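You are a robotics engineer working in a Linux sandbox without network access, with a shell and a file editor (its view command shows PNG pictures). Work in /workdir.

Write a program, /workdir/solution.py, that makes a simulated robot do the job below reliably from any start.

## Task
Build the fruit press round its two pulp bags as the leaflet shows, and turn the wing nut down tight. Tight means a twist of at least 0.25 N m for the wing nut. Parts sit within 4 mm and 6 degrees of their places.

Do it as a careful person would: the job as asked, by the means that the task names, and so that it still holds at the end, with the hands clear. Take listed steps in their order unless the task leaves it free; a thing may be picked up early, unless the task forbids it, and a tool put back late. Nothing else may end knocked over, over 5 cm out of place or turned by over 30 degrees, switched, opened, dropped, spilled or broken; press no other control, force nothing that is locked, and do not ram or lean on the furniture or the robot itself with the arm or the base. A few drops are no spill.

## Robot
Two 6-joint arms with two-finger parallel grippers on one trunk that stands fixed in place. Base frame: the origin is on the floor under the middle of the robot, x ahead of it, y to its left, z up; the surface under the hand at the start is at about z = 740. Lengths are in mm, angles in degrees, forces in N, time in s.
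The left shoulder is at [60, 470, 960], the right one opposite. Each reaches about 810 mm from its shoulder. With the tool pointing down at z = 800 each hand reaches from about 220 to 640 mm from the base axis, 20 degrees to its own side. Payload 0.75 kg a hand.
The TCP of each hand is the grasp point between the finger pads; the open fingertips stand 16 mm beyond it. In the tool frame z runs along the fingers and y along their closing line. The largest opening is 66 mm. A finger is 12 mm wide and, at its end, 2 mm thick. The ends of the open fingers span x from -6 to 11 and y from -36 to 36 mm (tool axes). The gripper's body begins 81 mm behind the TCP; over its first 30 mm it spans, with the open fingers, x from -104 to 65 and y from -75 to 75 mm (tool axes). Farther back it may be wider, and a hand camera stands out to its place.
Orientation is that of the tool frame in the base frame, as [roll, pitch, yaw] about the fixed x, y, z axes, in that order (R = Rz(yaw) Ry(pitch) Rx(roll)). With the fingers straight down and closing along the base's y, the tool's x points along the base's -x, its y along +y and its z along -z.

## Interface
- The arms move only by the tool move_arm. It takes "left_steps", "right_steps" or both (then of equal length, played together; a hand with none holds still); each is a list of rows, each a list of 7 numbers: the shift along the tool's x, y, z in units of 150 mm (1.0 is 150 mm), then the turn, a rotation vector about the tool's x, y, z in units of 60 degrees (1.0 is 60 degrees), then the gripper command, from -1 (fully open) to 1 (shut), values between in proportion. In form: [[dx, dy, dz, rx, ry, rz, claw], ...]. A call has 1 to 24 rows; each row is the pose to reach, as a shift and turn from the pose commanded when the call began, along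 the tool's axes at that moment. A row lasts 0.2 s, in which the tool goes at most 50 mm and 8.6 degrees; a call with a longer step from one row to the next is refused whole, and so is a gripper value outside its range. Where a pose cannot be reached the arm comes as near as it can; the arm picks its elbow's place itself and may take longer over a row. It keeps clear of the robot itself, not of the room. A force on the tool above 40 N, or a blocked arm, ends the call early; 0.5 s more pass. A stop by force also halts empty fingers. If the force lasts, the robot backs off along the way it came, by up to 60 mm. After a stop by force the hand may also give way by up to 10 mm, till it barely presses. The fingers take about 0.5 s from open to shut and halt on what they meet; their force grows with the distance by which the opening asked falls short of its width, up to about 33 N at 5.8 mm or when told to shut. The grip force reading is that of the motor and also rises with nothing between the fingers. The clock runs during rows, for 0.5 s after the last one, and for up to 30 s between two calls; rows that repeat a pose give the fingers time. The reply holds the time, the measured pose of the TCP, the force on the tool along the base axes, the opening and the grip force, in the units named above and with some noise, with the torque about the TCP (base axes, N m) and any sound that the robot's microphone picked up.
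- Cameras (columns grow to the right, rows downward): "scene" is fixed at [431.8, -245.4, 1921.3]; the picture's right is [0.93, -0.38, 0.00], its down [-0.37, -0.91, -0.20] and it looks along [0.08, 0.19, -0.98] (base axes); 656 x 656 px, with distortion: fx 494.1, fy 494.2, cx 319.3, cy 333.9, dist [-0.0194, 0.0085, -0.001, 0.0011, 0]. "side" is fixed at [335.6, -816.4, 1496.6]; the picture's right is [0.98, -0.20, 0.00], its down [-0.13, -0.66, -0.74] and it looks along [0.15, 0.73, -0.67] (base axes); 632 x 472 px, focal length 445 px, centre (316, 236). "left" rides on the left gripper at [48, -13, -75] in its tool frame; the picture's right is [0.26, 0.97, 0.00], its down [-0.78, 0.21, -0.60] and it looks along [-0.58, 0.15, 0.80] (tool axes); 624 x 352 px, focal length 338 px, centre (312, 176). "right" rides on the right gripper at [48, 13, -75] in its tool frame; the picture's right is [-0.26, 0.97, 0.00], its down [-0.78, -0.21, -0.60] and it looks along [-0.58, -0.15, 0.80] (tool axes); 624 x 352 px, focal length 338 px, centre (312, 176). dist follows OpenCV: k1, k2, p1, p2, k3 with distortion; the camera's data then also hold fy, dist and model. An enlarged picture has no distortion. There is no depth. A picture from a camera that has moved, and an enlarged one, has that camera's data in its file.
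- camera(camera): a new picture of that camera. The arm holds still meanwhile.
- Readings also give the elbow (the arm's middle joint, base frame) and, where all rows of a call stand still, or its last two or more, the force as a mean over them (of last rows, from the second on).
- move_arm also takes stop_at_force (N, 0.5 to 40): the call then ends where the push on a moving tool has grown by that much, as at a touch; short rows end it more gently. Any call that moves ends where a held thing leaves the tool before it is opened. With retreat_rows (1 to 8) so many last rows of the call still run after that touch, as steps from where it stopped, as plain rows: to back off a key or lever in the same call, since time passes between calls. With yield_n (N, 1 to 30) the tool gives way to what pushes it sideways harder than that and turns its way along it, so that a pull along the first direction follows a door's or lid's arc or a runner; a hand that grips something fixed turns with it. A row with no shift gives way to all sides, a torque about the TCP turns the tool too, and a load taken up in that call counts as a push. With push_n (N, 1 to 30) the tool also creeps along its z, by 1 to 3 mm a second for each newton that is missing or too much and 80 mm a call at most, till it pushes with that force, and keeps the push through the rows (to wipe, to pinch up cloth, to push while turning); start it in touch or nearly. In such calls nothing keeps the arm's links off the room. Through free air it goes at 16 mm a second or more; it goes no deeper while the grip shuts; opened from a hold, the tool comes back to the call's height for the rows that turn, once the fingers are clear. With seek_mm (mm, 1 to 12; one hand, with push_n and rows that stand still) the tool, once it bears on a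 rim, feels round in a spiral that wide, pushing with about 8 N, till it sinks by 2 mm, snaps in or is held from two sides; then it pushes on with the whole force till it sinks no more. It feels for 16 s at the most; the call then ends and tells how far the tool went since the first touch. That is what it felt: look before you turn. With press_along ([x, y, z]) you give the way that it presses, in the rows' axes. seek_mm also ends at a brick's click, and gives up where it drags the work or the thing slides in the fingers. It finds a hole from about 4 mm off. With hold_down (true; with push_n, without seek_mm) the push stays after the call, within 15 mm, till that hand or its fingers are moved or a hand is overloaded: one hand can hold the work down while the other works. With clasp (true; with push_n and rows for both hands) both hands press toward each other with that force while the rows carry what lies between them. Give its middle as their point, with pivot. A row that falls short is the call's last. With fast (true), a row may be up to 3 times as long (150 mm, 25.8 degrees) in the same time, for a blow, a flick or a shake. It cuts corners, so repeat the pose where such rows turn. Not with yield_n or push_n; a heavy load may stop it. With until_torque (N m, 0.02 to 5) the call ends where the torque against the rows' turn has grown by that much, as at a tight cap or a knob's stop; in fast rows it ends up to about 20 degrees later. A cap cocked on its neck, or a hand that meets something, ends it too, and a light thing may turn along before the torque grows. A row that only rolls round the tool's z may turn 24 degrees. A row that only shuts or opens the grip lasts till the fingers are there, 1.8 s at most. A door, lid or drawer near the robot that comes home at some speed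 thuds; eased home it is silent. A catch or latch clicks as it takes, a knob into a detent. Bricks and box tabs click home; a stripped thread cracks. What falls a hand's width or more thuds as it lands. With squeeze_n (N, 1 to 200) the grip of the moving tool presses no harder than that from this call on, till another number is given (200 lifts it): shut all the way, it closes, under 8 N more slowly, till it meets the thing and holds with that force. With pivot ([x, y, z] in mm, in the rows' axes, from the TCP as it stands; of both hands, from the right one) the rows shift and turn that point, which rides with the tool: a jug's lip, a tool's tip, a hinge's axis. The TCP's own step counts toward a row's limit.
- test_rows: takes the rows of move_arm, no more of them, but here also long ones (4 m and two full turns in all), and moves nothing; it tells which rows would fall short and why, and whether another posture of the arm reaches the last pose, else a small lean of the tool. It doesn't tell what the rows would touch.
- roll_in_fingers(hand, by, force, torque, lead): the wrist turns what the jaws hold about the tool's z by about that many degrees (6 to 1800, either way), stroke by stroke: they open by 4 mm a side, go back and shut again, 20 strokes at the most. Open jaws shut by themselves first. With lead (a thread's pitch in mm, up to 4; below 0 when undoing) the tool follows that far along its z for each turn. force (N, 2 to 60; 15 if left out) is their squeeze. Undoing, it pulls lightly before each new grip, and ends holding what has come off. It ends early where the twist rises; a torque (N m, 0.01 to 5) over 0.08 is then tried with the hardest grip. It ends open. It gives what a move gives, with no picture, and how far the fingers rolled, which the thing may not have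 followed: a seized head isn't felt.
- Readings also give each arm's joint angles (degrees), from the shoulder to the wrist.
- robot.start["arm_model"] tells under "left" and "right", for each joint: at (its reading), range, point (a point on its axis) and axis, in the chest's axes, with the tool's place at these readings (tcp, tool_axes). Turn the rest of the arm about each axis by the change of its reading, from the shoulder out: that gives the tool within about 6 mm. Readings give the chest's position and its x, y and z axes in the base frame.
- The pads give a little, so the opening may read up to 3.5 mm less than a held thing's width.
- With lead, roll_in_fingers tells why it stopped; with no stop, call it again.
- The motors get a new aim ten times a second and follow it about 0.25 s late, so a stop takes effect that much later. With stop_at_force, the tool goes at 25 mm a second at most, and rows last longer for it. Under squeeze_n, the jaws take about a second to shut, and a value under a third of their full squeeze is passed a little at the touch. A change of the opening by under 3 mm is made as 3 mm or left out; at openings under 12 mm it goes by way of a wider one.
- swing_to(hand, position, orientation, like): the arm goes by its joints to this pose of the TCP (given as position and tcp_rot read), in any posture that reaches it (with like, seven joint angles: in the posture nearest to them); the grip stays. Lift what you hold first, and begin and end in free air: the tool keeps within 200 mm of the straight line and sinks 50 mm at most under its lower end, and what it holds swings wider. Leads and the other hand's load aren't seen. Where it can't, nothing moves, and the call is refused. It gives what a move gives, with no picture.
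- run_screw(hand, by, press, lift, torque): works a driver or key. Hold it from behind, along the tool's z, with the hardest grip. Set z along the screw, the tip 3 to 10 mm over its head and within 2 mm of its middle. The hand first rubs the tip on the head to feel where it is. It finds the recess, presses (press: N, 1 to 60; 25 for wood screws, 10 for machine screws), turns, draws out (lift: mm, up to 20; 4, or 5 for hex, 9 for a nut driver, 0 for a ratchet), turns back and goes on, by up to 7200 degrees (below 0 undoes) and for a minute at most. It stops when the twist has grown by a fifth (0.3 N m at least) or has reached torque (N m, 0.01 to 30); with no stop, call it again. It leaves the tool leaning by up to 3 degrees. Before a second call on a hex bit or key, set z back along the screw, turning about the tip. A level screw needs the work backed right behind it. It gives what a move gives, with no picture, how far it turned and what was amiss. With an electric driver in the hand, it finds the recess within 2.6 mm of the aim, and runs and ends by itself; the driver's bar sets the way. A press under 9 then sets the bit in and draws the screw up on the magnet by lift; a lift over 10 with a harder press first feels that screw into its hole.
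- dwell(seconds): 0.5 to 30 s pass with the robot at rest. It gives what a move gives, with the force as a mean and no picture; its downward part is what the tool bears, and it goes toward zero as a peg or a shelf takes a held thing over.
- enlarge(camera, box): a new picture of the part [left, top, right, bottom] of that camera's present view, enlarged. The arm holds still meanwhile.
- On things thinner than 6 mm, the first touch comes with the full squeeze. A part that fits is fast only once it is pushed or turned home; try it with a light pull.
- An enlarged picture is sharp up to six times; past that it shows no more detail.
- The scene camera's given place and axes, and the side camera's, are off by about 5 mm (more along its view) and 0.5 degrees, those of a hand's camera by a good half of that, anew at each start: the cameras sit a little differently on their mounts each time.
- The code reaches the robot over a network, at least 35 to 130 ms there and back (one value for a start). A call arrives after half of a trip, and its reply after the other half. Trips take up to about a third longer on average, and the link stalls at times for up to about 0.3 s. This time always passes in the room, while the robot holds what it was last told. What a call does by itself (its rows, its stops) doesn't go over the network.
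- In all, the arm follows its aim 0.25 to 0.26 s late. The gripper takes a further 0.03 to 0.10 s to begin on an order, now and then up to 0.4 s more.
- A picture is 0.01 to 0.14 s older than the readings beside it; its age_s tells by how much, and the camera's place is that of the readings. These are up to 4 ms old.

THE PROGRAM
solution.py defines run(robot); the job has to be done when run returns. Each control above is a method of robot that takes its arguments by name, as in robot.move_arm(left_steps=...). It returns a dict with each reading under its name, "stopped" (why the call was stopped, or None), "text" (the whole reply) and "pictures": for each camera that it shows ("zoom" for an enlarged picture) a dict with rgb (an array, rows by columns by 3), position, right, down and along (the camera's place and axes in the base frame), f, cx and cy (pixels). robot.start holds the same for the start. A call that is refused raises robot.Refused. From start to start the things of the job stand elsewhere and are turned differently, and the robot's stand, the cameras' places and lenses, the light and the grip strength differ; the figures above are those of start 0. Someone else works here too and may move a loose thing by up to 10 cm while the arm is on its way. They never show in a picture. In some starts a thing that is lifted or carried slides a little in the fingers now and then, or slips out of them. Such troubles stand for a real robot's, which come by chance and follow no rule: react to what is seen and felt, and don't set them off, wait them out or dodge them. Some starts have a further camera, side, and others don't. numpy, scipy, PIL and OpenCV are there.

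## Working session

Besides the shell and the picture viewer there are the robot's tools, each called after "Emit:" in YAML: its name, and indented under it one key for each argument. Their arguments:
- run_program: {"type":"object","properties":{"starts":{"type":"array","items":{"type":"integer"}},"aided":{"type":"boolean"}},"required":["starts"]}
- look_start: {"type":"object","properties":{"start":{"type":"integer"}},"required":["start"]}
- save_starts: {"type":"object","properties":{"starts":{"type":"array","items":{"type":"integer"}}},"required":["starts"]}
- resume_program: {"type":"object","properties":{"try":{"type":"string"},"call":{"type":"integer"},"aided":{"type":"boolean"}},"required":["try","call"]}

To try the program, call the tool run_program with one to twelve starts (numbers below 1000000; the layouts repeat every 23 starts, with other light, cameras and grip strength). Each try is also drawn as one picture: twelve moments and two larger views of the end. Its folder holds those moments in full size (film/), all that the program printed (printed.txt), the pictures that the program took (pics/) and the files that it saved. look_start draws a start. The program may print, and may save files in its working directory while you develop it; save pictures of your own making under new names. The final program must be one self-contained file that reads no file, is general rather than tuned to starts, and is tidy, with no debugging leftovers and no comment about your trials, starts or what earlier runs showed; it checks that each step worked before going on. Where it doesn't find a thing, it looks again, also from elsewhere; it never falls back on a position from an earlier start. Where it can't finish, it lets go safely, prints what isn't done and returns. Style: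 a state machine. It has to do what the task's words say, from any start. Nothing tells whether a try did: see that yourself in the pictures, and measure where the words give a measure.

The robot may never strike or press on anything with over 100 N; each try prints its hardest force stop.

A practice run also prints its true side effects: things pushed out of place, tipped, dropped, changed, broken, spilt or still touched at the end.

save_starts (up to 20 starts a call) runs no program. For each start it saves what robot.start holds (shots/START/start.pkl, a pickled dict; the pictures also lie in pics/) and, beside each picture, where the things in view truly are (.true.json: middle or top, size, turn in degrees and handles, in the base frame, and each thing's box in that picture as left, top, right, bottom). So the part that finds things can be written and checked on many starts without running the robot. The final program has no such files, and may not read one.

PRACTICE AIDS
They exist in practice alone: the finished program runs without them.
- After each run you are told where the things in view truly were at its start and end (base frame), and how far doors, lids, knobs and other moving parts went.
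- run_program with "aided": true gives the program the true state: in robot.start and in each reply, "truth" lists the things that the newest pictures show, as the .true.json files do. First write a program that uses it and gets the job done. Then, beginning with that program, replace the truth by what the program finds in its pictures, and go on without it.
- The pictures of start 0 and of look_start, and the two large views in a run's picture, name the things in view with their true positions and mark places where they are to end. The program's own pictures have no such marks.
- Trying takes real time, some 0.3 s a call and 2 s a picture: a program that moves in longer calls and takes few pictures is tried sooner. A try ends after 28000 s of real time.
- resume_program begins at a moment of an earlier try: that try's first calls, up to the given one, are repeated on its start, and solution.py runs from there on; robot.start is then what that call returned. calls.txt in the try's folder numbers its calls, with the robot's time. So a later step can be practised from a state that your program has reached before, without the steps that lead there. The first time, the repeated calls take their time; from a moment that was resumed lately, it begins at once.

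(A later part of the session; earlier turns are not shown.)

```bash
cd /workdir && wc -l src/*.py && cat src/10_geometry.py src/20_kit.py src/25_parts.py
```

```text
   291 src/10_geometry.py
    20 src/20_kit.py
   163 src/25_parts.py
   343 src/30_vision.py
   144 src/35_finder.py
   202 src/40_arm_model.py
   232 src/45_arm.py
   369 src/50_planner.py
    84 src/52_nudging.py
    19 src/55_leaflet.py
   187 src/60_cell.py
   220 src/70_skills.py
   135 src/75_nut.py
   188 src/80_machine.py
  2597 total
"""Builds the fruit press round its two pulp bags and turns the wing nut down tight.

Lengths are in mm and angles in degrees. The world frame has its z along the
spindle, its x away from the spout, and the heights of the robot's base frame.
A pose is a 4 x 4 matrix; most functions also take stacks of poses.
"""
import copy
import enum
import functools
import itertools

import cv2
import numpy as np
from scipy.spatial import ConvexHull
from scipy.spatial.transform import Rotation

X, Y, Z = np.eye(3)


class Trouble(Exception):
    """A step did not work out."""


class Stopped(Trouble):
    """A move ended early."""


class OutOfReach(Trouble):
    """An arm cannot take up a pose."""


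# ---------------------------------------------------------------- poses

def unit(v):
    v = np.asarray(v, float)
    return v / (np.linalg.norm(v, axis=-1, keepdims=True) + 1e-12)


def rot(v):
    """Rotation matrices for rotation vectors."""
    v = np.radians(np.asarray(v, float))
    angle = np.linalg.norm(v, axis=-1)[..., None, None]
    K = np.zeros(v.shape + (3,))
    K[..., 2, 1], K[..., 0, 2], K[..., 1, 0] = v[..., 0], v[..., 1], v[..., 2]
    K = K - K.swapaxes(-1, -2)
    return np.eye(3) + np.sinc(angle / np.pi) * K + np.sinc(angle / (2 * np.pi)) ** 2 / 2 * (K @ K)


def pose(R=np.eye(3), p=(0, 0, 0)):
    R, p = np.asarray(R, float), np.asarray(p, float)
    T = np.zeros(np.broadcast_shapes(R.shape[:-2], p.shape[:-1]) + (4, 4))
    T[..., :3, :3], T[..., :3, 3], T[..., 3, 3] = R, p, 1
    return T


def shift(p):
    return pose(p=p)


def turn(axis, angle):
    return pose(rot(np.multiply.outer(angle, axis)))


def inv(T):
    R = T[..., :3, :3].swapaxes(-1, -2)
    return pose(R, -(R @ T[..., :3, 3:])[..., 0])


def motion(d):
    """The pose for six numbers: a shift and a rotation vector."""
    d = np.asarray(d, float)
    return pose(rot(d[..., 3:]), d[..., :3])


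def twist(T):
    """The six numbers of a pose; the inverse of motion."""
    v = Rotation.from_matrix(T[..., :3, :3].reshape(-1, 3, 3)).as_rotvec(degrees=True)
    return np.concatenate([T[..., :3, 3], v.reshape(T.shape[:-2] + (3,))], -1)


def apply(T, points):
    return points @ T[..., :3, :3].swapaxes(-1, -2) + T[..., None, :3, 3]


def heading(angle):
    angle = np.radians(angle)
    return np.stack([np.cos(angle), np.sin(angle), 0 * angle], -1)


AROUND = heading(np.arange(0, 360, 18))


def azimuth(v):
    return np.degrees(np.arctan2(v[..., 1], v[..., 0]))


def angle_between(a, b):
    return np.degrees(np.arccos(np.clip((unit(a) * unit(b)).sum(-1), -1, 1)))


def between(A, B, parts):
    """Poses on the straight way from A to B."""
    return A @ motion(np.multiply.outer(parts, twist(inv(A) @ B)))


def spread(sigmas):
    return np.diag(np.square(np.asarray(sigmas, float)))


def carried(covariance, T):
    """The covariance of a small motion of the frame T, told in the frame in which T is given."""
    A = np.kron(np.eye(2), T[:3, :3])
    A[:3, 3:] = np.radians(np.cross(T[:3, 3], T[:3, :3].T).T)
    return A @ covariance @ A.T


# ---------------------------------------------------------------- shapes

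class Solids:
    """Convex bodies, each given by its planes and its corners, with a ball that holds it."""
    PLANES, CORNERS = 16, 28

    def __init__(self, planes=np.zeros((0, PLANES, 4)), corners=np.zeros((0, CORNERS, 3)), margin=0.0):
        self.planes, self.corners = planes, corners
        middle = (corners.min(1) + corners.max(1)) / 2
        radius = np.linalg.norm(corners - middle[:, None], axis=2).max(1, initial=0)
        self.balls = np.c_[middle, radius + 2 * max(margin, 3)]
        self.sides = 1 + np.c_[(planes[:, 1:] == planes[:, :1]).all(2), np.ones(len(planes), bool)].argmax(1)

    @classmethod
    def hull(cls, points):
        planes = np.unique(ConvexHull(points).equations.round(4), axis=0)
        assert len(planes) <= cls.PLANES and len(points) <= cls.CORNERS
        return cls(np.resize(planes, (1, cls.PLANES, 4)), np.resize(points, (1, cls.CORNERS, 3)).astype(float))

    @classmethod
    def prism(cls, outline, low, high):
        return cls.hull(prism(outline, low, high))

    @classmethod
    def box(cls, xs, ys, zs):
        return cls.hull(list(itertools.product(xs, ys, zs)))

    @classmethod
    def union(cls, many):
        many = [cls(), *many]
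        return cls(np.concatenate([s.planes for s in many]), np.concatenate([s.corners for s in many]))

    def __add__(self, other):
        return Solids.union([self, other])

    def at(self, T):
        return Solids(self.planes @ inv(T), apply(T, self.corners))

    def grown(self, margin):
        return Solids(self.planes - [0, 0, 0, margin], self.corners, margin)

    def distance(self, points, reach=60.0):
        """How far points lie outside of the bodies (below zero: inside), up to reach."""
        return self.gap(points, 0.0, reach)

    def gap(self, points, radii, most):
        """How far balls about the points are from the bodies, up to most."""
        result = np.broadcast_to(radii + most, points.shape[:-1]).astype(np.float32).ravel()
        columns = np.ones((4, len(result)), np.float32)
        columns[:3] = points.reshape(-1, 3).T
        apart = np.maximum(columns[:3].min(1, initial=1e6) - self.balls[:, :3],
                           self.balls[:, :3] - columns[:3].max(1, initial=-1e6))
        near = np.linalg.norm(np.maximum(apart, 0), axis=1) < self.balls[:, 3] + np.max(radii) + most
        for planes, sides in zip(self.planes[near].astype(np.float32), self.sides[near]):
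            np.minimum(result, (planes[:sides] @ columns).max(0), out=result)
        return result.reshape(points.shape[:-1]) - radii

    def hide(self, points, eye):
        """Which of the points cannot be seen from the eye."""
        rays = points - eye
        length = np.linalg.norm(rays, axis=1, keepdims=True)
        towards = self.balls[:, :3] - eye
        along = rays / length @ towards.T
        radius = self.balls[:, 3]
        ray, body = np.nonzero(((towards ** 2).sum(1) - along ** 2 < radius ** 2)
                               & (along > -radius) & (along < length + radius))
        planes = self.planes[body]
        start = planes[..., :3] @ eye + planes[..., 3]
        rate = (planes[..., :3] @ rays[ray][..., None])[..., 0] + 1e-9
        crossing = -start / rate
        enter = np.where(rate < 0, crossing, 0).max(1, initial=0)
        leave = np.where(rate > 0, crossing, 1).min(1, initial=1)
        hidden = np.zeros(len(points), bool)
        hidden[ray[enter < leave]] = True
        return hidden


class Edges:
    """Short stretches of edge: middle, half the stretch, and the normals of the faces that meet there."""

    def __init__(self, table):
        self.table = np.reshape(table, (-1, 4, 3))
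        self.points, self.halves, self.first, self.second = self.table.swapaxes(0, 1)
        self.sharp = (self.first * self.second).sum(1) < 0.9

    @classmethod
    def line(cls, a, b, first, second, step=7.0):
        a, b = np.asarray(a, float), np.asarray(b, float)
        count = max(1, round(np.linalg.norm(b - a) / step))
        half = (b - a) / count / 2
        return cls([(a + (2 * i + 1) * half, half, first, second) for i in range(count)])

    @classmethod
    def hull(cls, points, step=7.0):
        hull = ConvexHull(points)
        normals = hull.equations[:, :3]
        return cls.union([cls.line(*hull.points[np.delete(hull.simplices[i], k)], normals[i], normals[j], step)
                          for (i, k), j in np.ndenumerate(hull.neighbors)
                          if j > i and normals[i] @ normals[j] < 0.999])

    @classmethod
    def wall(cls, outline, low, high, rims="top foot sides", step=7.0):
        """The edges of an upright wall; its outline runs anticlockwise, or clockwise round a hole."""
        corners = np.c_[outline, np.zeros(len(outline))]
        after = np.roll(corners, -1, 0)
        normals = unit(np.cross(after - corners, Z))
        lines = []
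        for a, b, normal, before in zip(corners, after, normals, np.roll(normals, 1, 0)):
            if "top" in rims:
                lines.append(cls.line(a + high * Z, b + high * Z, Z, normal, step))
            if "foot" in rims:
                lines.append(cls.line(a + low * Z, b + low * Z, -Z, normal, step))
            if "sides" in rims:
                lines.append(cls.line(a + low * Z, a + high * Z, before, normal, step))
        return cls.union(lines)

    @classmethod
    def union(cls, many):
        return cls(np.concatenate([e.table for e in many]))

    def __add__(self, other):
        return Edges.union([self, other])

    def __getitem__(self, which):
        return Edges(self.table[which])

    def __len__(self):
        return len(self.table)

    def at(self, T):
        table = self.table @ T[:3, :3].T
        table[:, 0] += T[:3, 3]
        return Edges(table)

    def facing(self, eye):
        """Which stretches show as a line from the eye, or from each of a stack of eyes."""
        a = eye @ self.first.T > (self.points * self.first).sum(1)
        b = eye @ self.second.T > (self.points * self.second).sum(1)
        return (a != b) | (a & self.sharp)


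def circle(radius, count=32):
    return radius * heading(np.arange(count) * 360 / count)[:, :2]


def oblong(x, y):
    return np.array([(x, y), (-x, y), (-x, -y), (x, -y)]) / 2


def prism(outline, low, high):
    return np.array([(x, y, z) for x, y in outline for z in (low, high)])


def ring(inner, outer, low, high, count):
    """The convex pieces of a ring."""
    a, b = circle(inner, count), circle(outer, count)
    return [prism([a[i - 1], a[i], b[i], b[i - 1]], low, high) for i in range(count)]


def skin(pieces, count):
    """Points spread over the outside of some convex pieces, with their normals."""
    hulls = [ConvexHull(piece) for piece in pieces]
    corners = np.concatenate([hull.points[hull.simplices] for hull in hulls])
    normals = np.concatenate([hull.equations[:, :3] for hull in hulls])
    areas = np.linalg.norm(np.cross(corners[:, 1] - corners[:, 0], corners[:, 2] - corners[:, 0]), axis=1)
    faces = np.searchsorted(np.cumsum(areas), (np.arange(count) + 0.5) / count * areas.sum())
    points = (np.random.default_rng(0).dirichlet(np.ones(3), count)[:, None] @ corners[faces])[:, 0]
    outside = Solids.union(map(Solids.hull, pieces)).distance(points + 0.5 * normals[faces]) > 0.2
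    return points[outside], normals[faces][outside]


def segment(radius, cut, count=14):
    """The outline of a disc beyond a straight cut, about its own middle, with the round side toward x."""
    end = np.degrees(np.arccos(cut / radius))
    return radius * heading(np.linspace(-end, end, count))[:, :2] - [(radius + cut) / 2, 0]


# ---------------------------------------------------------------- the bench

TABLE, MAT, RACK, FLOOR, SPINDLE_TOP = 740.0, 752.0, 776.0, 818.0, 982.0
MAT_OUTLINE = oblong(330, 860) + [-50, 0]
SOCKETS = [oblong(39.4, 19.2) + [38.2 + x, 258.2 + y] for x in (-33, 33) for y in range(-92, 93, 46)]

GROUND = Solids.box((-255, 600), (-590, 590), (TABLE - 40, TABLE)) + Solids.prism(MAT_OUTLINE, TABLE - 10, MAT)
RACK_SOLID = Solids.union(Solids.prism(outline, MAT - 10, RACK) for outline in SOCKETS)
BENCH = GROUND + RACK_SOLID
BENCH_EDGES = Edges.union([Edges.wall(MAT_OUTLINE, 0, MAT, "top", 16),
                           *(Edges.wall(outline, 0, RACK, "top", 14) for outline in SOCKETS)])
OTHER_EDGES = Edges.union([Edges.wall(oblong(900, 1180) + [195, 0], 0, TABLE, "top", 30),
                           Edges.wall(MAT_OUTLINE, TABLE, MAT, "foot", 16),
                           *(Edges.wall(outline, MAT, RACK, "foot sides", 14) for outline in SOCKETS),
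                           *(Edges.wall(oblong(31.4, 11.4)[::-1] + outline.mean(0), 0, RACK, "top", 14)
                             for outline in SOCKETS)])
# The counter beside the table and the leaflet's stand, with room for what lies on them.
FURNITURE = Solids.box((-300, 600), (-900, -600), (700, 830)) + Solids.box((370, 600), (-320, 320), (700, 1050))


# ---------------------------------------------------------------- the parts

class Kind:
    """A sort of part, in a frame about its middle whose z is up in the finished press.

    shape: its convex pieces and its visible edges. weight: in kg. tint: ranges of redness and yellowness
    next to wood. rests: the directions that may point up. twins: the turns that leave it as it is.
    pinches: where the jaws can take it, each as closing line, middle, width and merit; the fingers
    may lean about the closing line by any multiple of lean. contrast: how clearly its edges show.
    """

    def __init__(self, name, count, shape, weight, tint, rests, twins, pinches, lean=10, contrast=1.0):
        self.name, self.count, self.weight, self.pinches = name, count, weight, pinches
        self.lean, self.contrast = lean, contrast
        self.tint, self.twins = np.array(tint), np.array(twins)
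        pieces, self.edges = shape
        self.solids = Solids.union(map(Solids.hull, pieces))
        self.core = self.solids.grown(-0.8 if len(pieces) > 1 else -3.5)
        self.points, self.normals = skin(pieces, 240)
        self.corners = np.unique(np.concatenate(pieces), axis=0)
        self.outline = np.vstack([self.corners, self.edges.points[::max(1, len(self.edges) // 44)]])
        self.dots = np.vstack([self.outline, self.points[::2]])
        self.rests = [self.resting(unit(up)) for up in rests]

    def resting(self, up):
        """The pose in which the part lies on the mat with that side up."""
        R = Rotation.align_vectors([Z], [up])[0].as_matrix()
        return pose(R, (MAT - (self.corners @ up).min()) * Z)

    def matches(self, view, points):
        """Which of the points show this kind's colour in a view."""
        tints = view.colours(points)[:, None, 1:] - view.wood
        return ((tints > self.tint[:, ::2]) & (tints < self.tint[:, 1::2])).all(2).any(1)


class Part:
    def __init__(self, kind, T, quality=1.0):
        self.kind, self.pose, self.quality = kind, T, quality

    @property
    def solids(self):
        return self.kind.solids.at(self.pose)

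    @property
    def core(self):
        return self.kind.core.at(self.pose)

    @property
    def edges(self):
        return self.kind.edges.at(self.pose)

    @property
    def middle(self):
        return self.pose[:3, 3]

    @property
    def points(self):
        return apply(self.pose, np.vstack([self.kind.points, self.kind.edges.points]))


def bodies(parts):
    return Solids.union(part.solids for part in parts)


def spins(count, *flips):
    """The turns about z, and the half turns about other axes, that leave a shape as it is."""
    return [turn(Z, 360 * i / count) @ flip
            for flip in (np.eye(4), *(turn(axis, 180) for axis in flips)) for i in range(count)]


def plain(outline, height, rounding):
    """A prism; its rounded edges make it look smaller than it is."""
    piece = prism(outline, -height / 2, height / 2)
    return [piece], Edges.hull(piece * (1 - np.asarray(rounding) / np.ptp(piece, axis=0)))


def bore(radius, low, high, count=12):
    return Edges.wall(circle(radius, count)[::-1], low, high, "top foot")


def base_shape():
    """The pan with its slotted ring and its spindle, in the world frame."""
    outer, inner = (circle(apothem / np.cos(np.radians(18)), 10) for apothem in (67.8, 52.6))
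    spout = np.array([(-104, 16, 806), (-128.8, 8.1, 793.8), (-128.8, -8.1, 793.8), (-104, -16, 806)])
    pieces = [prism(circle(106, 14), 780, 809), prism(outer, 800, FLOOR), prism(circle(7.2, 12), FLOOR, SPINDLE_TOP),
              np.vstack([spout, spout * [1, 1, 0] + 785 * Z]),
              *(prism(circle(11, 8) + 92 * heading(a)[:2], MAT, 785) for a in (60, 180, 300))]
    return pieces, Edges.union([
        Edges.wall(outer, 0, FLOOR + 1, "top"), Edges.wall(inner, 0, FLOOR - 0.3, "top"),
        Edges.wall(circle(104, 64), 0, 809, "top", 12), Edges.wall(circle(99, 64)[::-1], 0, 809, "top", 12),
        Edges.wall(circle(7, 24), FLOOR + 10, SPINDLE_TOP - 4, "sides", 10),
        *(Edges.line(a, b, Z, normal, 6) for a, b, normal in zip(spout, spout[1:], (Y, -X, -Y)))])


def sleeve_shape():
    return ring(8, 9.6, -40, 40, 8), Edges.wall(circle(9.4, 16), -40, 40, step=12) + bore(8, -40, 40, 16)


def hoop_shape():
    edges = Edges.wall(circle(71.6, 40), -9.5, 9.5, step=12) + bore(55.8, 5, 9.5, 40)
    return ring(55.8, 72, -9.5, 9.5, 20), edges


def plate_shape():
    pieces, edges = plain(oblong(72, 34), 12, (0.2, 0.2, 0.8))
    return pieces, edges + Edges.wall(circle(8.5, 12)[::-1], 0, 5.6, "top") + Edges.wall(circle(8.5, 12), -5.6, 0, "foot")


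def nut_shape():
    wing = np.array([(x, s * y, z) for x, y, *zs in ((14, 7.2, -7.3, 12.6), (45, 4.9, 7.3, 23))
                     for z in zs for s in (1, -1)])
    pieces = [prism(circle(17, 14), -13, 13), wing, wing * [-1, -1, 1]]
    edges = Edges.union([Edges.wall(circle(17, 20), -13, 13), bore(7.5, -13, 13, 10), *map(Edges.hull, pieces[1:])])
    return pieces, edges[Solids.union(map(Solids.hull, pieces)).distance(edges.points) > -1]


def across_segment(radius, cut, zs):
    """Pinches from the flat to the round side of a segment; off its middle they squeeze it out."""
    ys = (0, 10, -10, 15, -15, 19, -19)
    widths = [np.sqrt(radius ** 2 - max(abs(y) - 5, 0) ** 2) - cut for y in ys]
    return [(X, ((width + cut - radius) / 2, y, z), width, -(y / 11) ** 2) for y, width in zip(ys, widths) for z in zs]


def scoops():
    """Pinches for a bag that has fallen over: one finger works its way under an end, the other bears on top."""
    pinches = []
    for apart, askew, aside in itertools.product((24, 31), (0, 20, -20, 40, -40), (0, 10, -10, 20, -20)):
        back, y, _ = apart * heading(askew)
        ends = [((13 - aside ** 2 / 200, aside, 43), (-19.5, aside + y, 43 - back))]
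        ends += [((-13.5, aside - y, 43), (19.5 - aside ** 2 / 100, aside, 43 - back))] * (abs(aside) < 15)
        pinches += [(unit(b - a), (a + b) / 2, np.linalg.norm(b - a) + 2, -5 - (askew / 25) ** 2 - (aside / 14) ** 2)
                    for a, b in np.array(ends)]
    return pinches


WOOD, MIRROR = [(-0.25, 0.25, -0.14, 1)], [(-1, 0.2, -1, 1)]
RED, PULP, IRON = [(0.28, 2, -1, 1), (-0.2, 2, -1, -0.14)], [(-0.08, 0.7, -1, -0.14)], [(-1, 0.0, -1, -0.11)]

BASE = Kind("base", 1, base_shape(), 1.0, RED, [], spins(1), [])
SLEEVE = Kind("sleeve", 1, sleeve_shape(), 0.03, MIRROR, [Z, X], spins(18, X),
              [(X, (0, 0, z), 19, 0) for z in (0, 14, 24, 31)], 90, 0.78)
STAVE = Kind("stave", 10, plain(oblong(10, 30), 120, 1.05), 0.025, WOOD,
             [X, Z, Y, (1, 0, 1.1), (0, 1, 1.2), (1, 0.45, 0), (1, 0, 0.3)], spins(2, X),
             [(Y, (0, 0, z), 30, merit) for z, merit in ((0, 0), (25, 0), (42, 0), (52, 0), (55, -1))]
             + [(X, (0, y, z), 10, -y / 10) for y in (0, 8) for z in (0, 25, 42, 52)])
HOOP = Kind("hoop", 1, hoop_shape(), 0.12, RED, [Z], spins(24),
            [(X, (63.9, 0, z), 16.2, merit) for z, merit in ((-1, 0), (3, -1))])
BAG = Kind("bag", 2, plain(segment(50.9, 11.9), 86, (0.7, 3.4, 5.6)), 0.15, PULP, [Z, X, -X, (-1, 0.2, 0), (-1, 0.45, 0)], spins(1, X),
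           across_segment(50.9, 11.9, (0, 20, 31)) + scoops(), contrast=0.92)
BOARD = Kind("board", 2, plain(segment(51.7, 8.5), 22, (0.8, 1, 1.1)), 0.05, WOOD,
             [Z, (0.45, 0, 1), (-0.45, 0, 1), (0, 0.45, 1), (0, -0.45, 1)], spins(1, X),
             across_segment(51.7, 8.5, (0, 4))
             + [(Z, (x, y, 0), 22, -1) for x, y in ((10, 0), (-11, 0), (-11, 36), (2, 25))])
BLOCK = Kind("block", 2, plain(oblong(22, 80), 24, 0.8), 0.03, WOOD, [Z, Y], spins(2, X),
             [(axis, y * Y + side * np.cross(axis, Y), width, -y / 30)
              for axis, width in ((X, 22), (Z, 24)) for y in (0, 18, 31) for side in (0, 4)])
PLATE = Kind("plate", 1, plate_shape(), 0.15, IRON, [Z], spins(2, X),
             [(Y, (x, 0, 0), 34, -x / 15) for x in (0, 14, 27)] + [(Z, (26, 0, 0), 12, -2)])
NUT = Kind("nut", 1, nut_shape(), 0.1, RED, [Z, Y, -Z, (0.4, 0, 1), (0, 0.4, 1)], spins(2),
           [(Y, (0, 0, z), 34, 0) for z in (-5, 0, 5)] + [(Y, (33, 0, 10), 12, -2), (Z, (0, 11, 0), 26, -1)])
KINDS = (HOOP, BAG, NUT, PLATE, BOARD, BLOCK, SLEEVE, STAVE)
```

```bash
cd /workdir && cat src/40_arm_model.py src/45_arm.py
```

```text
# ---------------------------------------------------------------- the arms' geometry

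HANDS = ("left", "right")
SIDE = {"left": 1, "right": -1}
OTHER = {"left": "right", "right": "left"}
OFFSET, UPPER_ARM, FOREARM, HAND = 59.55, 300.0, 300.0, 199.75
LOWEST = np.array([-175, -103, 21, -177, -103, -177.0])
HIGHEST = np.array([175, 70, 177, 177, 125, 177.0])
PARKED = np.array([0, -60, 122, 0, 112, 0.0])
FULL_OPENING = 66.0
TRUNK = Solids.union([Solids.box((-250, 212), (-620, 620), (700, 866)),
                      *(Solids.prism(circle(100, 8) + (60, y), 830, 1010) for y in (-470, 470))])


def links(hand, q):
    """The frames of the six joints and of the tool, in the robot's base frame."""
    side = SIDE[hand]
    T = shift((60, 470 * side, 960))
    frames = []
    for joint, (step, axis) in enumerate((((0, 0, 0), -side * Z), ((0, 0, 0), Y), ((OFFSET, 0, UPPER_ARM), Y),
                                          ((0, 0, 0), -side * X), ((FOREARM, 0, 0), Y), ((0, 0, 0), -side * X))):
        T = T @ pose(rot(np.multiply.outer(q[..., joint] - 90 * (joint == 2), axis)), step)
        frames.append(T)
    return frames + [T @ pose(rot(90 * Y), HAND * X)]


def forward(hand, q):
    return links(hand, q)[-1]


def axes(hand, frames):
    """The direction and a point of each joint's axis."""
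    signs = (-SIDE[hand], 1, 1, -SIDE[hand], 1, -SIDE[hand])
    return (np.stack([s * T[..., :3, c] for T, s, c in zip(frames, signs, (2, 1, 1, 0, 1, 0))], -2),
            np.stack([T[..., :3, 3] for T in frames[:6]], -2))


def jacobian(hand, q):
    """Shift of the TCP and turn of the tool for one degree of each joint, along the base axes."""
    frames = links(hand, q)
    axis, point = axes(hand, frames)
    lever = np.radians(np.cross(axis, frames[-1][..., None, :3, 3] - point))
    return np.concatenate([lever, axis], -1).swapaxes(-1, -2)


def gravity(hand, q, load=0.0):
    """The torque (N m) of the links' weight and of a load (kg) at the TCP about each joint."""
    frames = links(hand, q)
    axis, point = axes(hand, frames)
    torque = np.zeros(q.shape)
    for joint, mass, place in ((1, 0.79, (21, 0, 226)), (3, 0.73, (187, 0, 0)), (5, 0.96, (103, 0, 18)),
                               (5, load, (HAND, 0, 0))):
        lever = apply(frames[joint], np.array([place], float)) - point
        moment = lever[..., 0] * axis[..., 1] - lever[..., 1] * axis[..., 0]
        torque[..., :joint + 1] += 9.81e-3 * mass * moment[..., :joint + 1]
    return torque


def inverse(hand, T):
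    """Both wrist postures (second last axis) for tool poses in the base frame; NaN beyond reach."""
    side = -SIDE[hand]
    wrist = T[..., :3, 3] - HAND * T[..., :3, 2] - (60, -470 * side, 960)
    span, upper = np.linalg.norm(wrist, axis=-1), np.hypot(OFFSET, UPPER_ARM)
    crook = np.arctan2(OFFSET, UPPER_ARM)
    waist = np.arctan2(wrist[..., 1], wrist[..., 0])
    with np.errstate(invalid="ignore"):
        shoulder = (np.arccos(wrist[..., 2] / span) - crook
                    - np.arccos((upper ** 2 + span ** 2 - FOREARM ** 2) / (2 * upper * span)))
        elbow = np.pi + crook - np.arccos((upper ** 2 + FOREARM ** 2 - span ** 2) / (2 * upper * FOREARM))
    forearm = (rot(np.multiply.outer(np.degrees(waist), Z))
               @ rot(np.multiply.outer(np.degrees(shoulder + elbow) - 90, Y)))
    M = forearm.swapaxes(-1, -2) @ T[..., :3, :3] @ rot(-90 * Y)
    return np.degrees(np.stack([np.stack([
        side * waist, shoulder, elbow, side * np.arctan2(flip * M[..., 1, 0], -flip * M[..., 2, 0]),
        flip * np.arccos(np.clip(M[..., 0, 0], -1, 1)), side * np.arctan2(flip * M[..., 0, 1], flip * M[..., 0, 2]),
    ], -1) for flip in (1, -1)], -2))


def joints_near(hand, q, T):
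    """The joint angles close to q that give the tool pose T (base frame)."""
    for _ in range(3):
        now, J = forward(hand, q), jacobian(hand, q)
        error = np.append(T[:3, 3] - now[:3, 3], twist(T @ inv(now))[3:])
        q = q + np.linalg.solve(J.T @ J + 0.002 * np.eye(6), J.T @ error)
    return q


class Calibration:
    """Where an arm truly is for its joint readings, learnt from the poses that its camera finds.

    The unknowns are the pose of the arm's base, an offset of each joint, how far the joints
    bend under weight, and the camera's seat on the hand.
    """
    SIGMAS = np.array([11, 11, 4, 0.5, 0.5, 0.9, 0.6, 0.6, 0.8, 3.5, 2.2, 4.5, 0.02, 0.03, 0.1, 0.1,
                       3, 3, 3, 0.35, 0.35, 0.35])
    SCATTER = spread([0.35] * 3 + [0.08] * 3)

    def __init__(self, hand, mount):
        self.hand, self.base, self.given_mount = hand, np.eye(4), mount
        self.values = np.zeros(len(self.SIGMAS))
        self.covariance = spread(self.SIGMAS)
        self.sightings = []

    def placement(self, values):
        shoulder = shift((60, 470 * SIDE[self.hand], 960))
        return self.base @ shoulder @ motion(values[..., :6]) @ inv(shoulder)

    def bend(self, q, values):
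        softness = np.zeros(values.shape[:-1] + (6,))
        softness[..., 1:5] = values[..., 12:16]
        return values[..., 6:12] + softness * (gravity(self.hand, q) - [0, 7, 4, 0, 0, 0])

    @property
    def mount(self):
        return self.given_mount @ motion(self.values[16:])

    def frames(self, q):
        placement = self.placement(self.values)
        return [placement @ T for T in links(self.hand, q + self.bend(q, self.values))]

    def tool(self, q):
        return self.frames(q)[-1]

    def joints(self, T):
        """The readings (two wrist postures) at which the tool has the world pose T; NaN where it cannot."""
        q = inverse(self.hand, inv(self.placement(self.values)) @ T)
        q = (q - self.bend(q, self.values) + 180) % 360 - 180
        return np.where(((q > LOWEST) & (q < HIGHEST)).all(-1, keepdims=True), q, np.nan)

    def camera(self, q):
        """The camera's poses at the readings q, and how they change with each unknown."""
        values = self.values + 1e-3 * np.vstack([np.zeros(len(self.values)), np.eye(len(self.values))])[:, None]
        T = (self.placement(values) @ forward(self.hand, q + self.bend(q, values))
             @ self.given_mount @ motion(values[..., 16:]))
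        return T[0], twist(inv(T[0]) @ T[1:]).transpose(1, 2, 0) / 1e-3

    def expect(self, q):
        """The camera's pose at the readings q, with its covariance."""
        T, J = self.camera(q[None])
        return T[0], J[0] @ self.covariance @ J[0].T + self.SCATTER

    def learn(self, q, T, information):
        weight = information @ np.linalg.inv(np.eye(6) + self.SCATTER @ information)
        self.sightings = self.sightings[:10] + self.sightings[10:][-40:] + [(q, T, weight)]
        readings, found, weights = map(np.array, zip(*self.sightings))
        prior = np.linalg.inv(spread(self.SIGMAS))
        for step in range(3):
            T, J = self.camera(readings)
            error = twist(inv(T) @ found)[..., None]
            misfit = error.swapaxes(1, 2) @ weights @ error
            weighted = J.swapaxes(1, 2) @ weights / (1 + misfit * (step > 0) / 20)
            self.covariance = np.linalg.inv((weighted @ J).sum(0) + prior)
            self.values = self.values + self.covariance @ ((weighted @ error).sum(0)[:, 0] - prior @ self.values)


# ---------------------------------------------------------------- the hands' shape

# The outline of a finger: for each z, from and to which x it goes and its outer face beyond the pad's.
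FINGER = np.array([(16, 0.5, 10.5, 2), (0, -6, 11.5, 9), (-35, -19, 17, 23), (-62, -27, 28, 26), (-78, -20, 22, 26)])
FINGER_SLANT = 0.085
PAD = np.array([5.5, 0, 11])


def finger_points(zs, across):
    """Points on the inner and outer face of the finger on the +y side, with the jaws shut."""
    low, high, outer = (np.interp(-zs, -FINGER[:, 0], FINGER[:, i]) for i in (1, 2, 3))
    return np.array([(x, y, z) for z, a, b, o in zip(zs, low, high, outer)
                     for x in np.linspace(a, b, across) for y in (FINGER_SLANT * (16 - z), o)])


FINGER_SOLID = Solids.union(Solids.hull(finger_points(FINGER[i:i + 2, 0], 2)) for i in range(len(FINGER) - 1))
HAND_SOLID = Solids.union([Solids.box((-33, 30), (-75, 75), (-106, -78)), Solids.box((-104, -33), (-22, 22), (-130, -85)),
                           Solids.box((-36, 30), (-38, 38), (-215, -106)), Solids.box((25, 65), (-25, 25), (-92, -69))])
FOREARM_SOLID = Solids.box((0, FOREARM + 20), (-32, 32), (-32, 32))
UPPER_ARM_SOLID = Solids.box((-40, 80), (-45, 45), (-60, UPPER_ARM + 30))


def finger_solids(opening):
    finger = FINGER_SOLID.at(shift(opening / 2 * Y))
    return finger + finger.at(np.diag([1.0, -1, 1, 1]))


def fill_hand():
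    """Balls that fill a gripper with a margin: x, y, z, radius and the side of the jaw that they ride on."""
    dots = np.vstack([finger_points(np.array([16, 10, 3, -5.0]), 2), finger_points(np.array([-14, -24, -34.0]), 3),
                      finger_points(np.array([-46, -58, -70.0]), 4)])
    balls = [(x, side * y, z, 0.5 + 0.05 * (16 - z), side) for x, y, z in dots for side in (1, -1)]
    balls += [(x, y, -92, 21, 0) for x in (-17, 14) for y in np.linspace(-63, 63, 7)]
    balls += [(x, y, z, 22, 0) for x, z in ((-89, -99), (-92, -117), (-70, -107)) for y in (-9, 9)]
    balls += [(53, y, -80, 18, 0) for y in (-13, 13)]
    return np.array(balls + [(-45, 0, -116, 22, 0), (-5, 0, -120, 33, 0), (0, 0, -155, 47, 0), (0, 0, -195, 41, 0)])


HAND_BALLS = fill_hand()
FOREARM_BALLS = np.array([(x, 0, 0, 38) for x in range(0, 281, 40)], float)


def hand_points(tools, opening):
    """The middles of a gripper's balls, for tool poses and openings."""
    return apply(tools, HAND_BALLS[:, :3] + np.multiply.outer(opening / 2, np.outer(HAND_BALLS[:, 4], Y)))


# ---------------------------------------------------------------- driving an arm

def read_pose(reply, hand):
    return pose(Rotation.from_euler("xyz", reply[f"{hand}_tcp_rot"], degrees=True).as_matrix(), reply[f"{hand}_position"])


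class Slack:
    """How far the soft joints come to rest from their aim: they sag under weight and stick within a band.

    A Kalman filter for each joint follows an offset and the width of that band.
    """
    SAG = np.array([0, 0.135, 0.11, 0.2, 0.1, 0.2])
    SOFTNESS = np.degrees(1 / np.array([65, 120, 150, 20, 60, 15]))
    NOISE = np.array([0.07, 0.14, 0.22, 0.14, 0.2, 0.25])
    DRIFT = np.array([0.0003, 0.002, 0.002, 0.001, 0.001, 0.001])

    def __init__(self, hand):
        self.hand, self.weight = hand, 0.0
        self.state = np.column_stack([np.zeros(6), [0.12, 0.85, 0.35, 0.33, 0.33, 0.2]])
        self.covariance = np.array([spread([sigma, sigma]) for sigma in self.NOISE])

    def carry(self, weight):
        self.covariance[:, 0, 0] += (self.SOFTNESS * [0, 2, 1, 0.3, 0.5, 0.1] * (weight - self.weight)) ** 2
        self.weight = weight

    def ways(self, change):
        return np.clip(change / self.NOISE, -1, 1)

    def lag(self, q, change):
        """Reading minus aim, at the end of a change of the joints."""
        own = gravity(self.hand, q)
        sag = self.SAG * own + self.SOFTNESS * (gravity(self.hand, q, self.weight) - own)
        return sag + self.state[:, 0] - self.state[:, 1] * self.ways(change)

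    def learn(self, aim, q, change, travel):
        self.covariance[:, 0, 0] += np.minimum(self.DRIFT * travel, self.NOISE) ** 2 + (0.25 * self.NOISE) ** 2
        row = np.column_stack([np.ones(6), -self.ways(change)])
        gain = (self.covariance @ row[..., None])[..., 0]
        variance = (gain * row).sum(1) + self.NOISE ** 2
        moved = np.abs(change) > self.NOISE
        self.state += gain * (moved * (q - aim - self.lag(q, change)) / variance)[:, None]
        self.covariance -= gain[:, :, None] * gain[:, None] * (moved / variance)[:, None, None]


class Arm:
    """One arm with its gripper and camera. What it holds is load, a Part whose pose is in the tool frame."""

    def __init__(self, robot, hand):
        self.robot, self.hand = robot, hand
        self.aim = read_pose(robot.start, hand)
        self.calibration = Calibration(hand, inv(self.aim) @ camera_pose(robot.start["pictures"][hand]))
        self.slack, self.claw, self.load, self.width = Slack(hand), -1.0, None, 0.0
        self.sample = View.of(robot.start["pictures"][hand], np.eye(4))
        self.read(robot.start)

    def read(self, reply):
        rough = np.delete(reply[f"{self.hand}_joint angles"], 2)
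        self.q = joints_near(self.hand, rough, read_pose(reply, self.hand))
        self.opening = reply[f"{self.hand}_opening"]

    @property
    def tool(self):
        return self.calibration.tool(self.q)

    @property
    def shoulder(self):
        return self.calibration.frames(self.q)[0][:3, 3]

    @property
    def parked(self):
        return np.abs(joints_near(self.hand, self.q, self.aim) - PARKED).max() < 5

    @property
    def held(self):
        """The load where it is in the world."""
        return Part(self.load.kind, self.tool @ self.load.pose)

    def hold(self, load):
        self.load = load
        self.slack.carry(load.kind.weight if load else 0.0)

    def solids(self, q=None, opening=None):
        """The arm's bodies, without its load."""
        frames = self.calibration.frames(self.q if q is None else q)
        hand = finger_solids(self.opening if opening is None else opening) + HAND_SOLID
        return hand.at(frames[6]) + FOREARM_SOLID.at(frames[2]) + UPPER_ARM_SOLID.at(frames[1])

    def room(self, q, obstacles, most=30.0):
        """How far the hand, its load and the forearm are from the obstacles at the readings q."""
        frames = self.calibration.frames(q)
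        points = [hand_points(frames[6], self.opening), apply(frames[2], FOREARM_BALLS[:, :3])]
        radii = [HAND_BALLS[:, 3], FOREARM_BALLS[:, 3]]
        if self.load:
            points.append(apply(frames[6] @ self.load.pose, self.load.kind.dots))
            radii.append(np.zeros(len(self.load.kind.dots)))
        return obstacles.gap(np.concatenate(points, -2), np.concatenate(radii), most).min(-1)

    def joints(self, T, near):
        """The readings for a tool pose, in the wrist posture of the readings near."""
        both = self.calibration.joints(T)
        apart = np.nan_to_num(np.abs(both - near).max(-1), nan=np.inf)
        if apart.min() > 90:
            raise OutOfReach(f"a pose is out of the {self.hand} arm's reach")
        return both[apart.argmin()]

    def follow(self, tools, near):
        """The readings for a row of tool poses, beginning near the readings given."""
        return list(itertools.accumulate(tools, lambda q, T: self.joints(T, q), initial=near))[1:]

    def swing(self, *stops):
        """Goes through the readings stops by the joints."""
        aims = [joints_near(self.hand, self.q, self.aim)]
        for before, q in zip([self.q, *stops], stops):
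            aim, last = q - self.slack.lag(q, q - before), aims[-1]
            if last[4] * aim[4] < 0:
                parts = (last[4] - np.sign(last[4]) * np.array([14, -14])) / (last[4] - aim[4])
                near, far = last + np.outer(parts.clip(0, 1), aim - last)
                self.play(forward(self.hand, np.vstack([aims, self.leg(last, near)])[1:]))
                self.pass_straight_wrist(near, far)
                aims = [far]
            aims += [*self.leg(aims[-1], aim), aim]
        self.play(forward(self.hand, np.array(aims[1:])))
        if (np.abs(self.q - stops[-1]) > [25, 12, 12, 12, 12, 25]).any():
            raise Trouble(f"the {self.hand} arm did not get where it was sent")

    def leg(self, start, end):
        """Joint angles from start to end, in steps that a row can make."""
        way = forward(self.hand, np.linspace(start, end, 41))
        steps = np.linalg.norm(twist(inv(way[:-1]) @ way[1:]).reshape(-1, 2, 3), axis=2)
        return np.linspace(start, end, int(max((40 * steps / [46, 8]).max(), np.abs(end - start).max() / 12)) + 2)[1:]

    def pass_straight_wrist(self, start, end):
        """Bends the wrist over to its other side, which tool poses alone do not make sure of."""
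        T = forward(self.hand, end)
        try:
            reply = self.robot.swing_to(hand=self.hand, position=T[:3, 3].tolist(), like=np.insert(end, 2, 0).tolist(),
                                        orientation=Rotation.from_matrix(T[:3, :3]).as_euler("xyz", degrees=True).tolist())
        except self.robot.Refused:
            self.play(forward(self.hand, self.leg(start, end)))
        else:
            self.conclude(reply, T)

    def conclude(self, reply, aim):
        """Takes in the reply to a move; after a stop the arm aims at where it is."""
        self.read(reply)
        self.aim = forward(self.hand, self.q) if reply["stopped"] else aim
        if reply["stopped"]:
            raise Stopped(f"the {self.hand} arm stopped: {reply['stopped']}")

    def play(self, aims, **options):
        """Sends the tool through aims (base frame), one for each row."""
        rows = int(max(np.linalg.norm(twist(inv(self.aim) @ aims[0]).reshape(2, 3), axis=1) / [48, 8.3])) + 1
        aims = np.vstack([between(self.aim, aims[0], np.arange(1, rows + 1) / rows), aims[1:]])
        for some in np.split(aims, range(24, len(aims), 24)):
            steps = np.c_[twist(inv(self.aim) @ some) / [150, 150, 150, 60, 60, 60], np.full(len(some), self.claw)]
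            self.conclude(self.robot.move_arm(**{f"{self.hand}_steps": steps.tolist()}, **options), some[-1])

    def glide(self, *tools, pace=14.0, spin=4.0, free=True, **options):
        """Moves the tool on straight lines through world poses, by up to pace mm and spin degrees a row.
        Free: it touches nothing."""
        path, changes, here = [self.q], [], self.tool
        for T in tools:
            step, first = twist(inv(here) @ T), len(path) - 1
            count = int(max(np.linalg.norm(step[:3]) / pace, np.linalg.norm(step[3:]) / spin)) + 1
            for stop in between(here, T, np.arange(1, count + 1) / count):
                path.append(self.joints(stop, path[-1]))
                changes.append(path[-1] - path[max(first, len(path) - 1 - int(20 / pace + 1))])
            here = T
        aims = path[1:] - self.slack.lag(np.array(path[1:]), np.array(changes))
        self.play(forward(self.hand, np.vstack([aims, aims[-1]])), **options)
        if free:
            self.slack.learn(aims[-1], self.q, changes[-1], np.abs(path[-1] - path[0]).sum())

    def miss(self, T, point):
        """Where a point (tool frame) is, from where it would be with the tool at T."""
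        return (self.tool - T)[:3] @ np.append(point, 1)

    def settle(self, T, point, tolerance, tries=4):
        """Aims at T again until a point (tool frame) is near enough; height counts less."""
        for _ in range(tries):
            if np.linalg.norm(self.miss(T, point) * [1, 1, 0.4]) < tolerance:
                break
            self.glide(T)

    def lower(self, T, point):
        """Lowers the tool to T, pushing a little where it stays high; tells whether a point (tool frame) got there."""
        push = 0.0
        for _ in range(3):
            self.glide(shift(-push * Z) @ T, pace=7, free=False)
            miss = self.miss(T, point)
            if not 2.5 < miss[2] < 9:
                break
            push += min(miss[2], 5)
        return miss[2] < 3.5 and np.hypot(*miss[:2]) < 7

    def set_jaws(self, opening):
        claw, aims = float(np.clip(1 - 2 * opening / FULL_OPENING, -1, 1)), np.array([self.aim] * 2)
        if claw != self.claw or abs(opening - self.opening) > 3:
            self.claw = claw
            try:
                self.play(aims, squeeze_n=200)
            except Stopped:
                self.play(aims)

    def sight(self, tool, opening, part, cover):
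        """How many stretches of a part's edges the camera would see with the tool at a pose."""
        self.sample.T, self.sample.cover = tool @ self.calibration.mount, finger_solids(opening).grown(2).at(tool)
        return self.sample.shown(part.edges, cover + part.core).sum()

    def picture(self, cover=Solids()):
        """A view from the hand's camera, placed by the calibration."""
        picture = self.robot.camera(camera=self.hand)["pictures"][self.hand]
        self.q = joints_near(self.hand, self.q, camera_pose(picture) @ inv(self.calibration.given_mount))
        view = View.of(picture, np.eye(4))
        view.q, view.opening, view.others = self.q, self.opening, cover
        return self.place(view)

    def place(self, view):
        """Gives one of this arm's views the pose that the calibration expects."""
        view.T, view.doubt = self.calibration.expect(view.q)
        view.cover = finger_solids(view.opening).grown(2).at(self.calibration.tool(view.q)) + view.others
        return view

    def calibrate(self, view, built, cover=Solids()):
        """Learns from the fixed things in one of this arm's views; tells whether it showed them clearly."""
        fit = locate_camera(self.place(view), built, cover)
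        if fit:
            self.calibration.learn(view.q, view.T, fit.information)
            view.cover = finger_solids(view.opening).grown(2).at(view.T @ inv(self.calibration.mount)) + view.others
        return fit is not None
```

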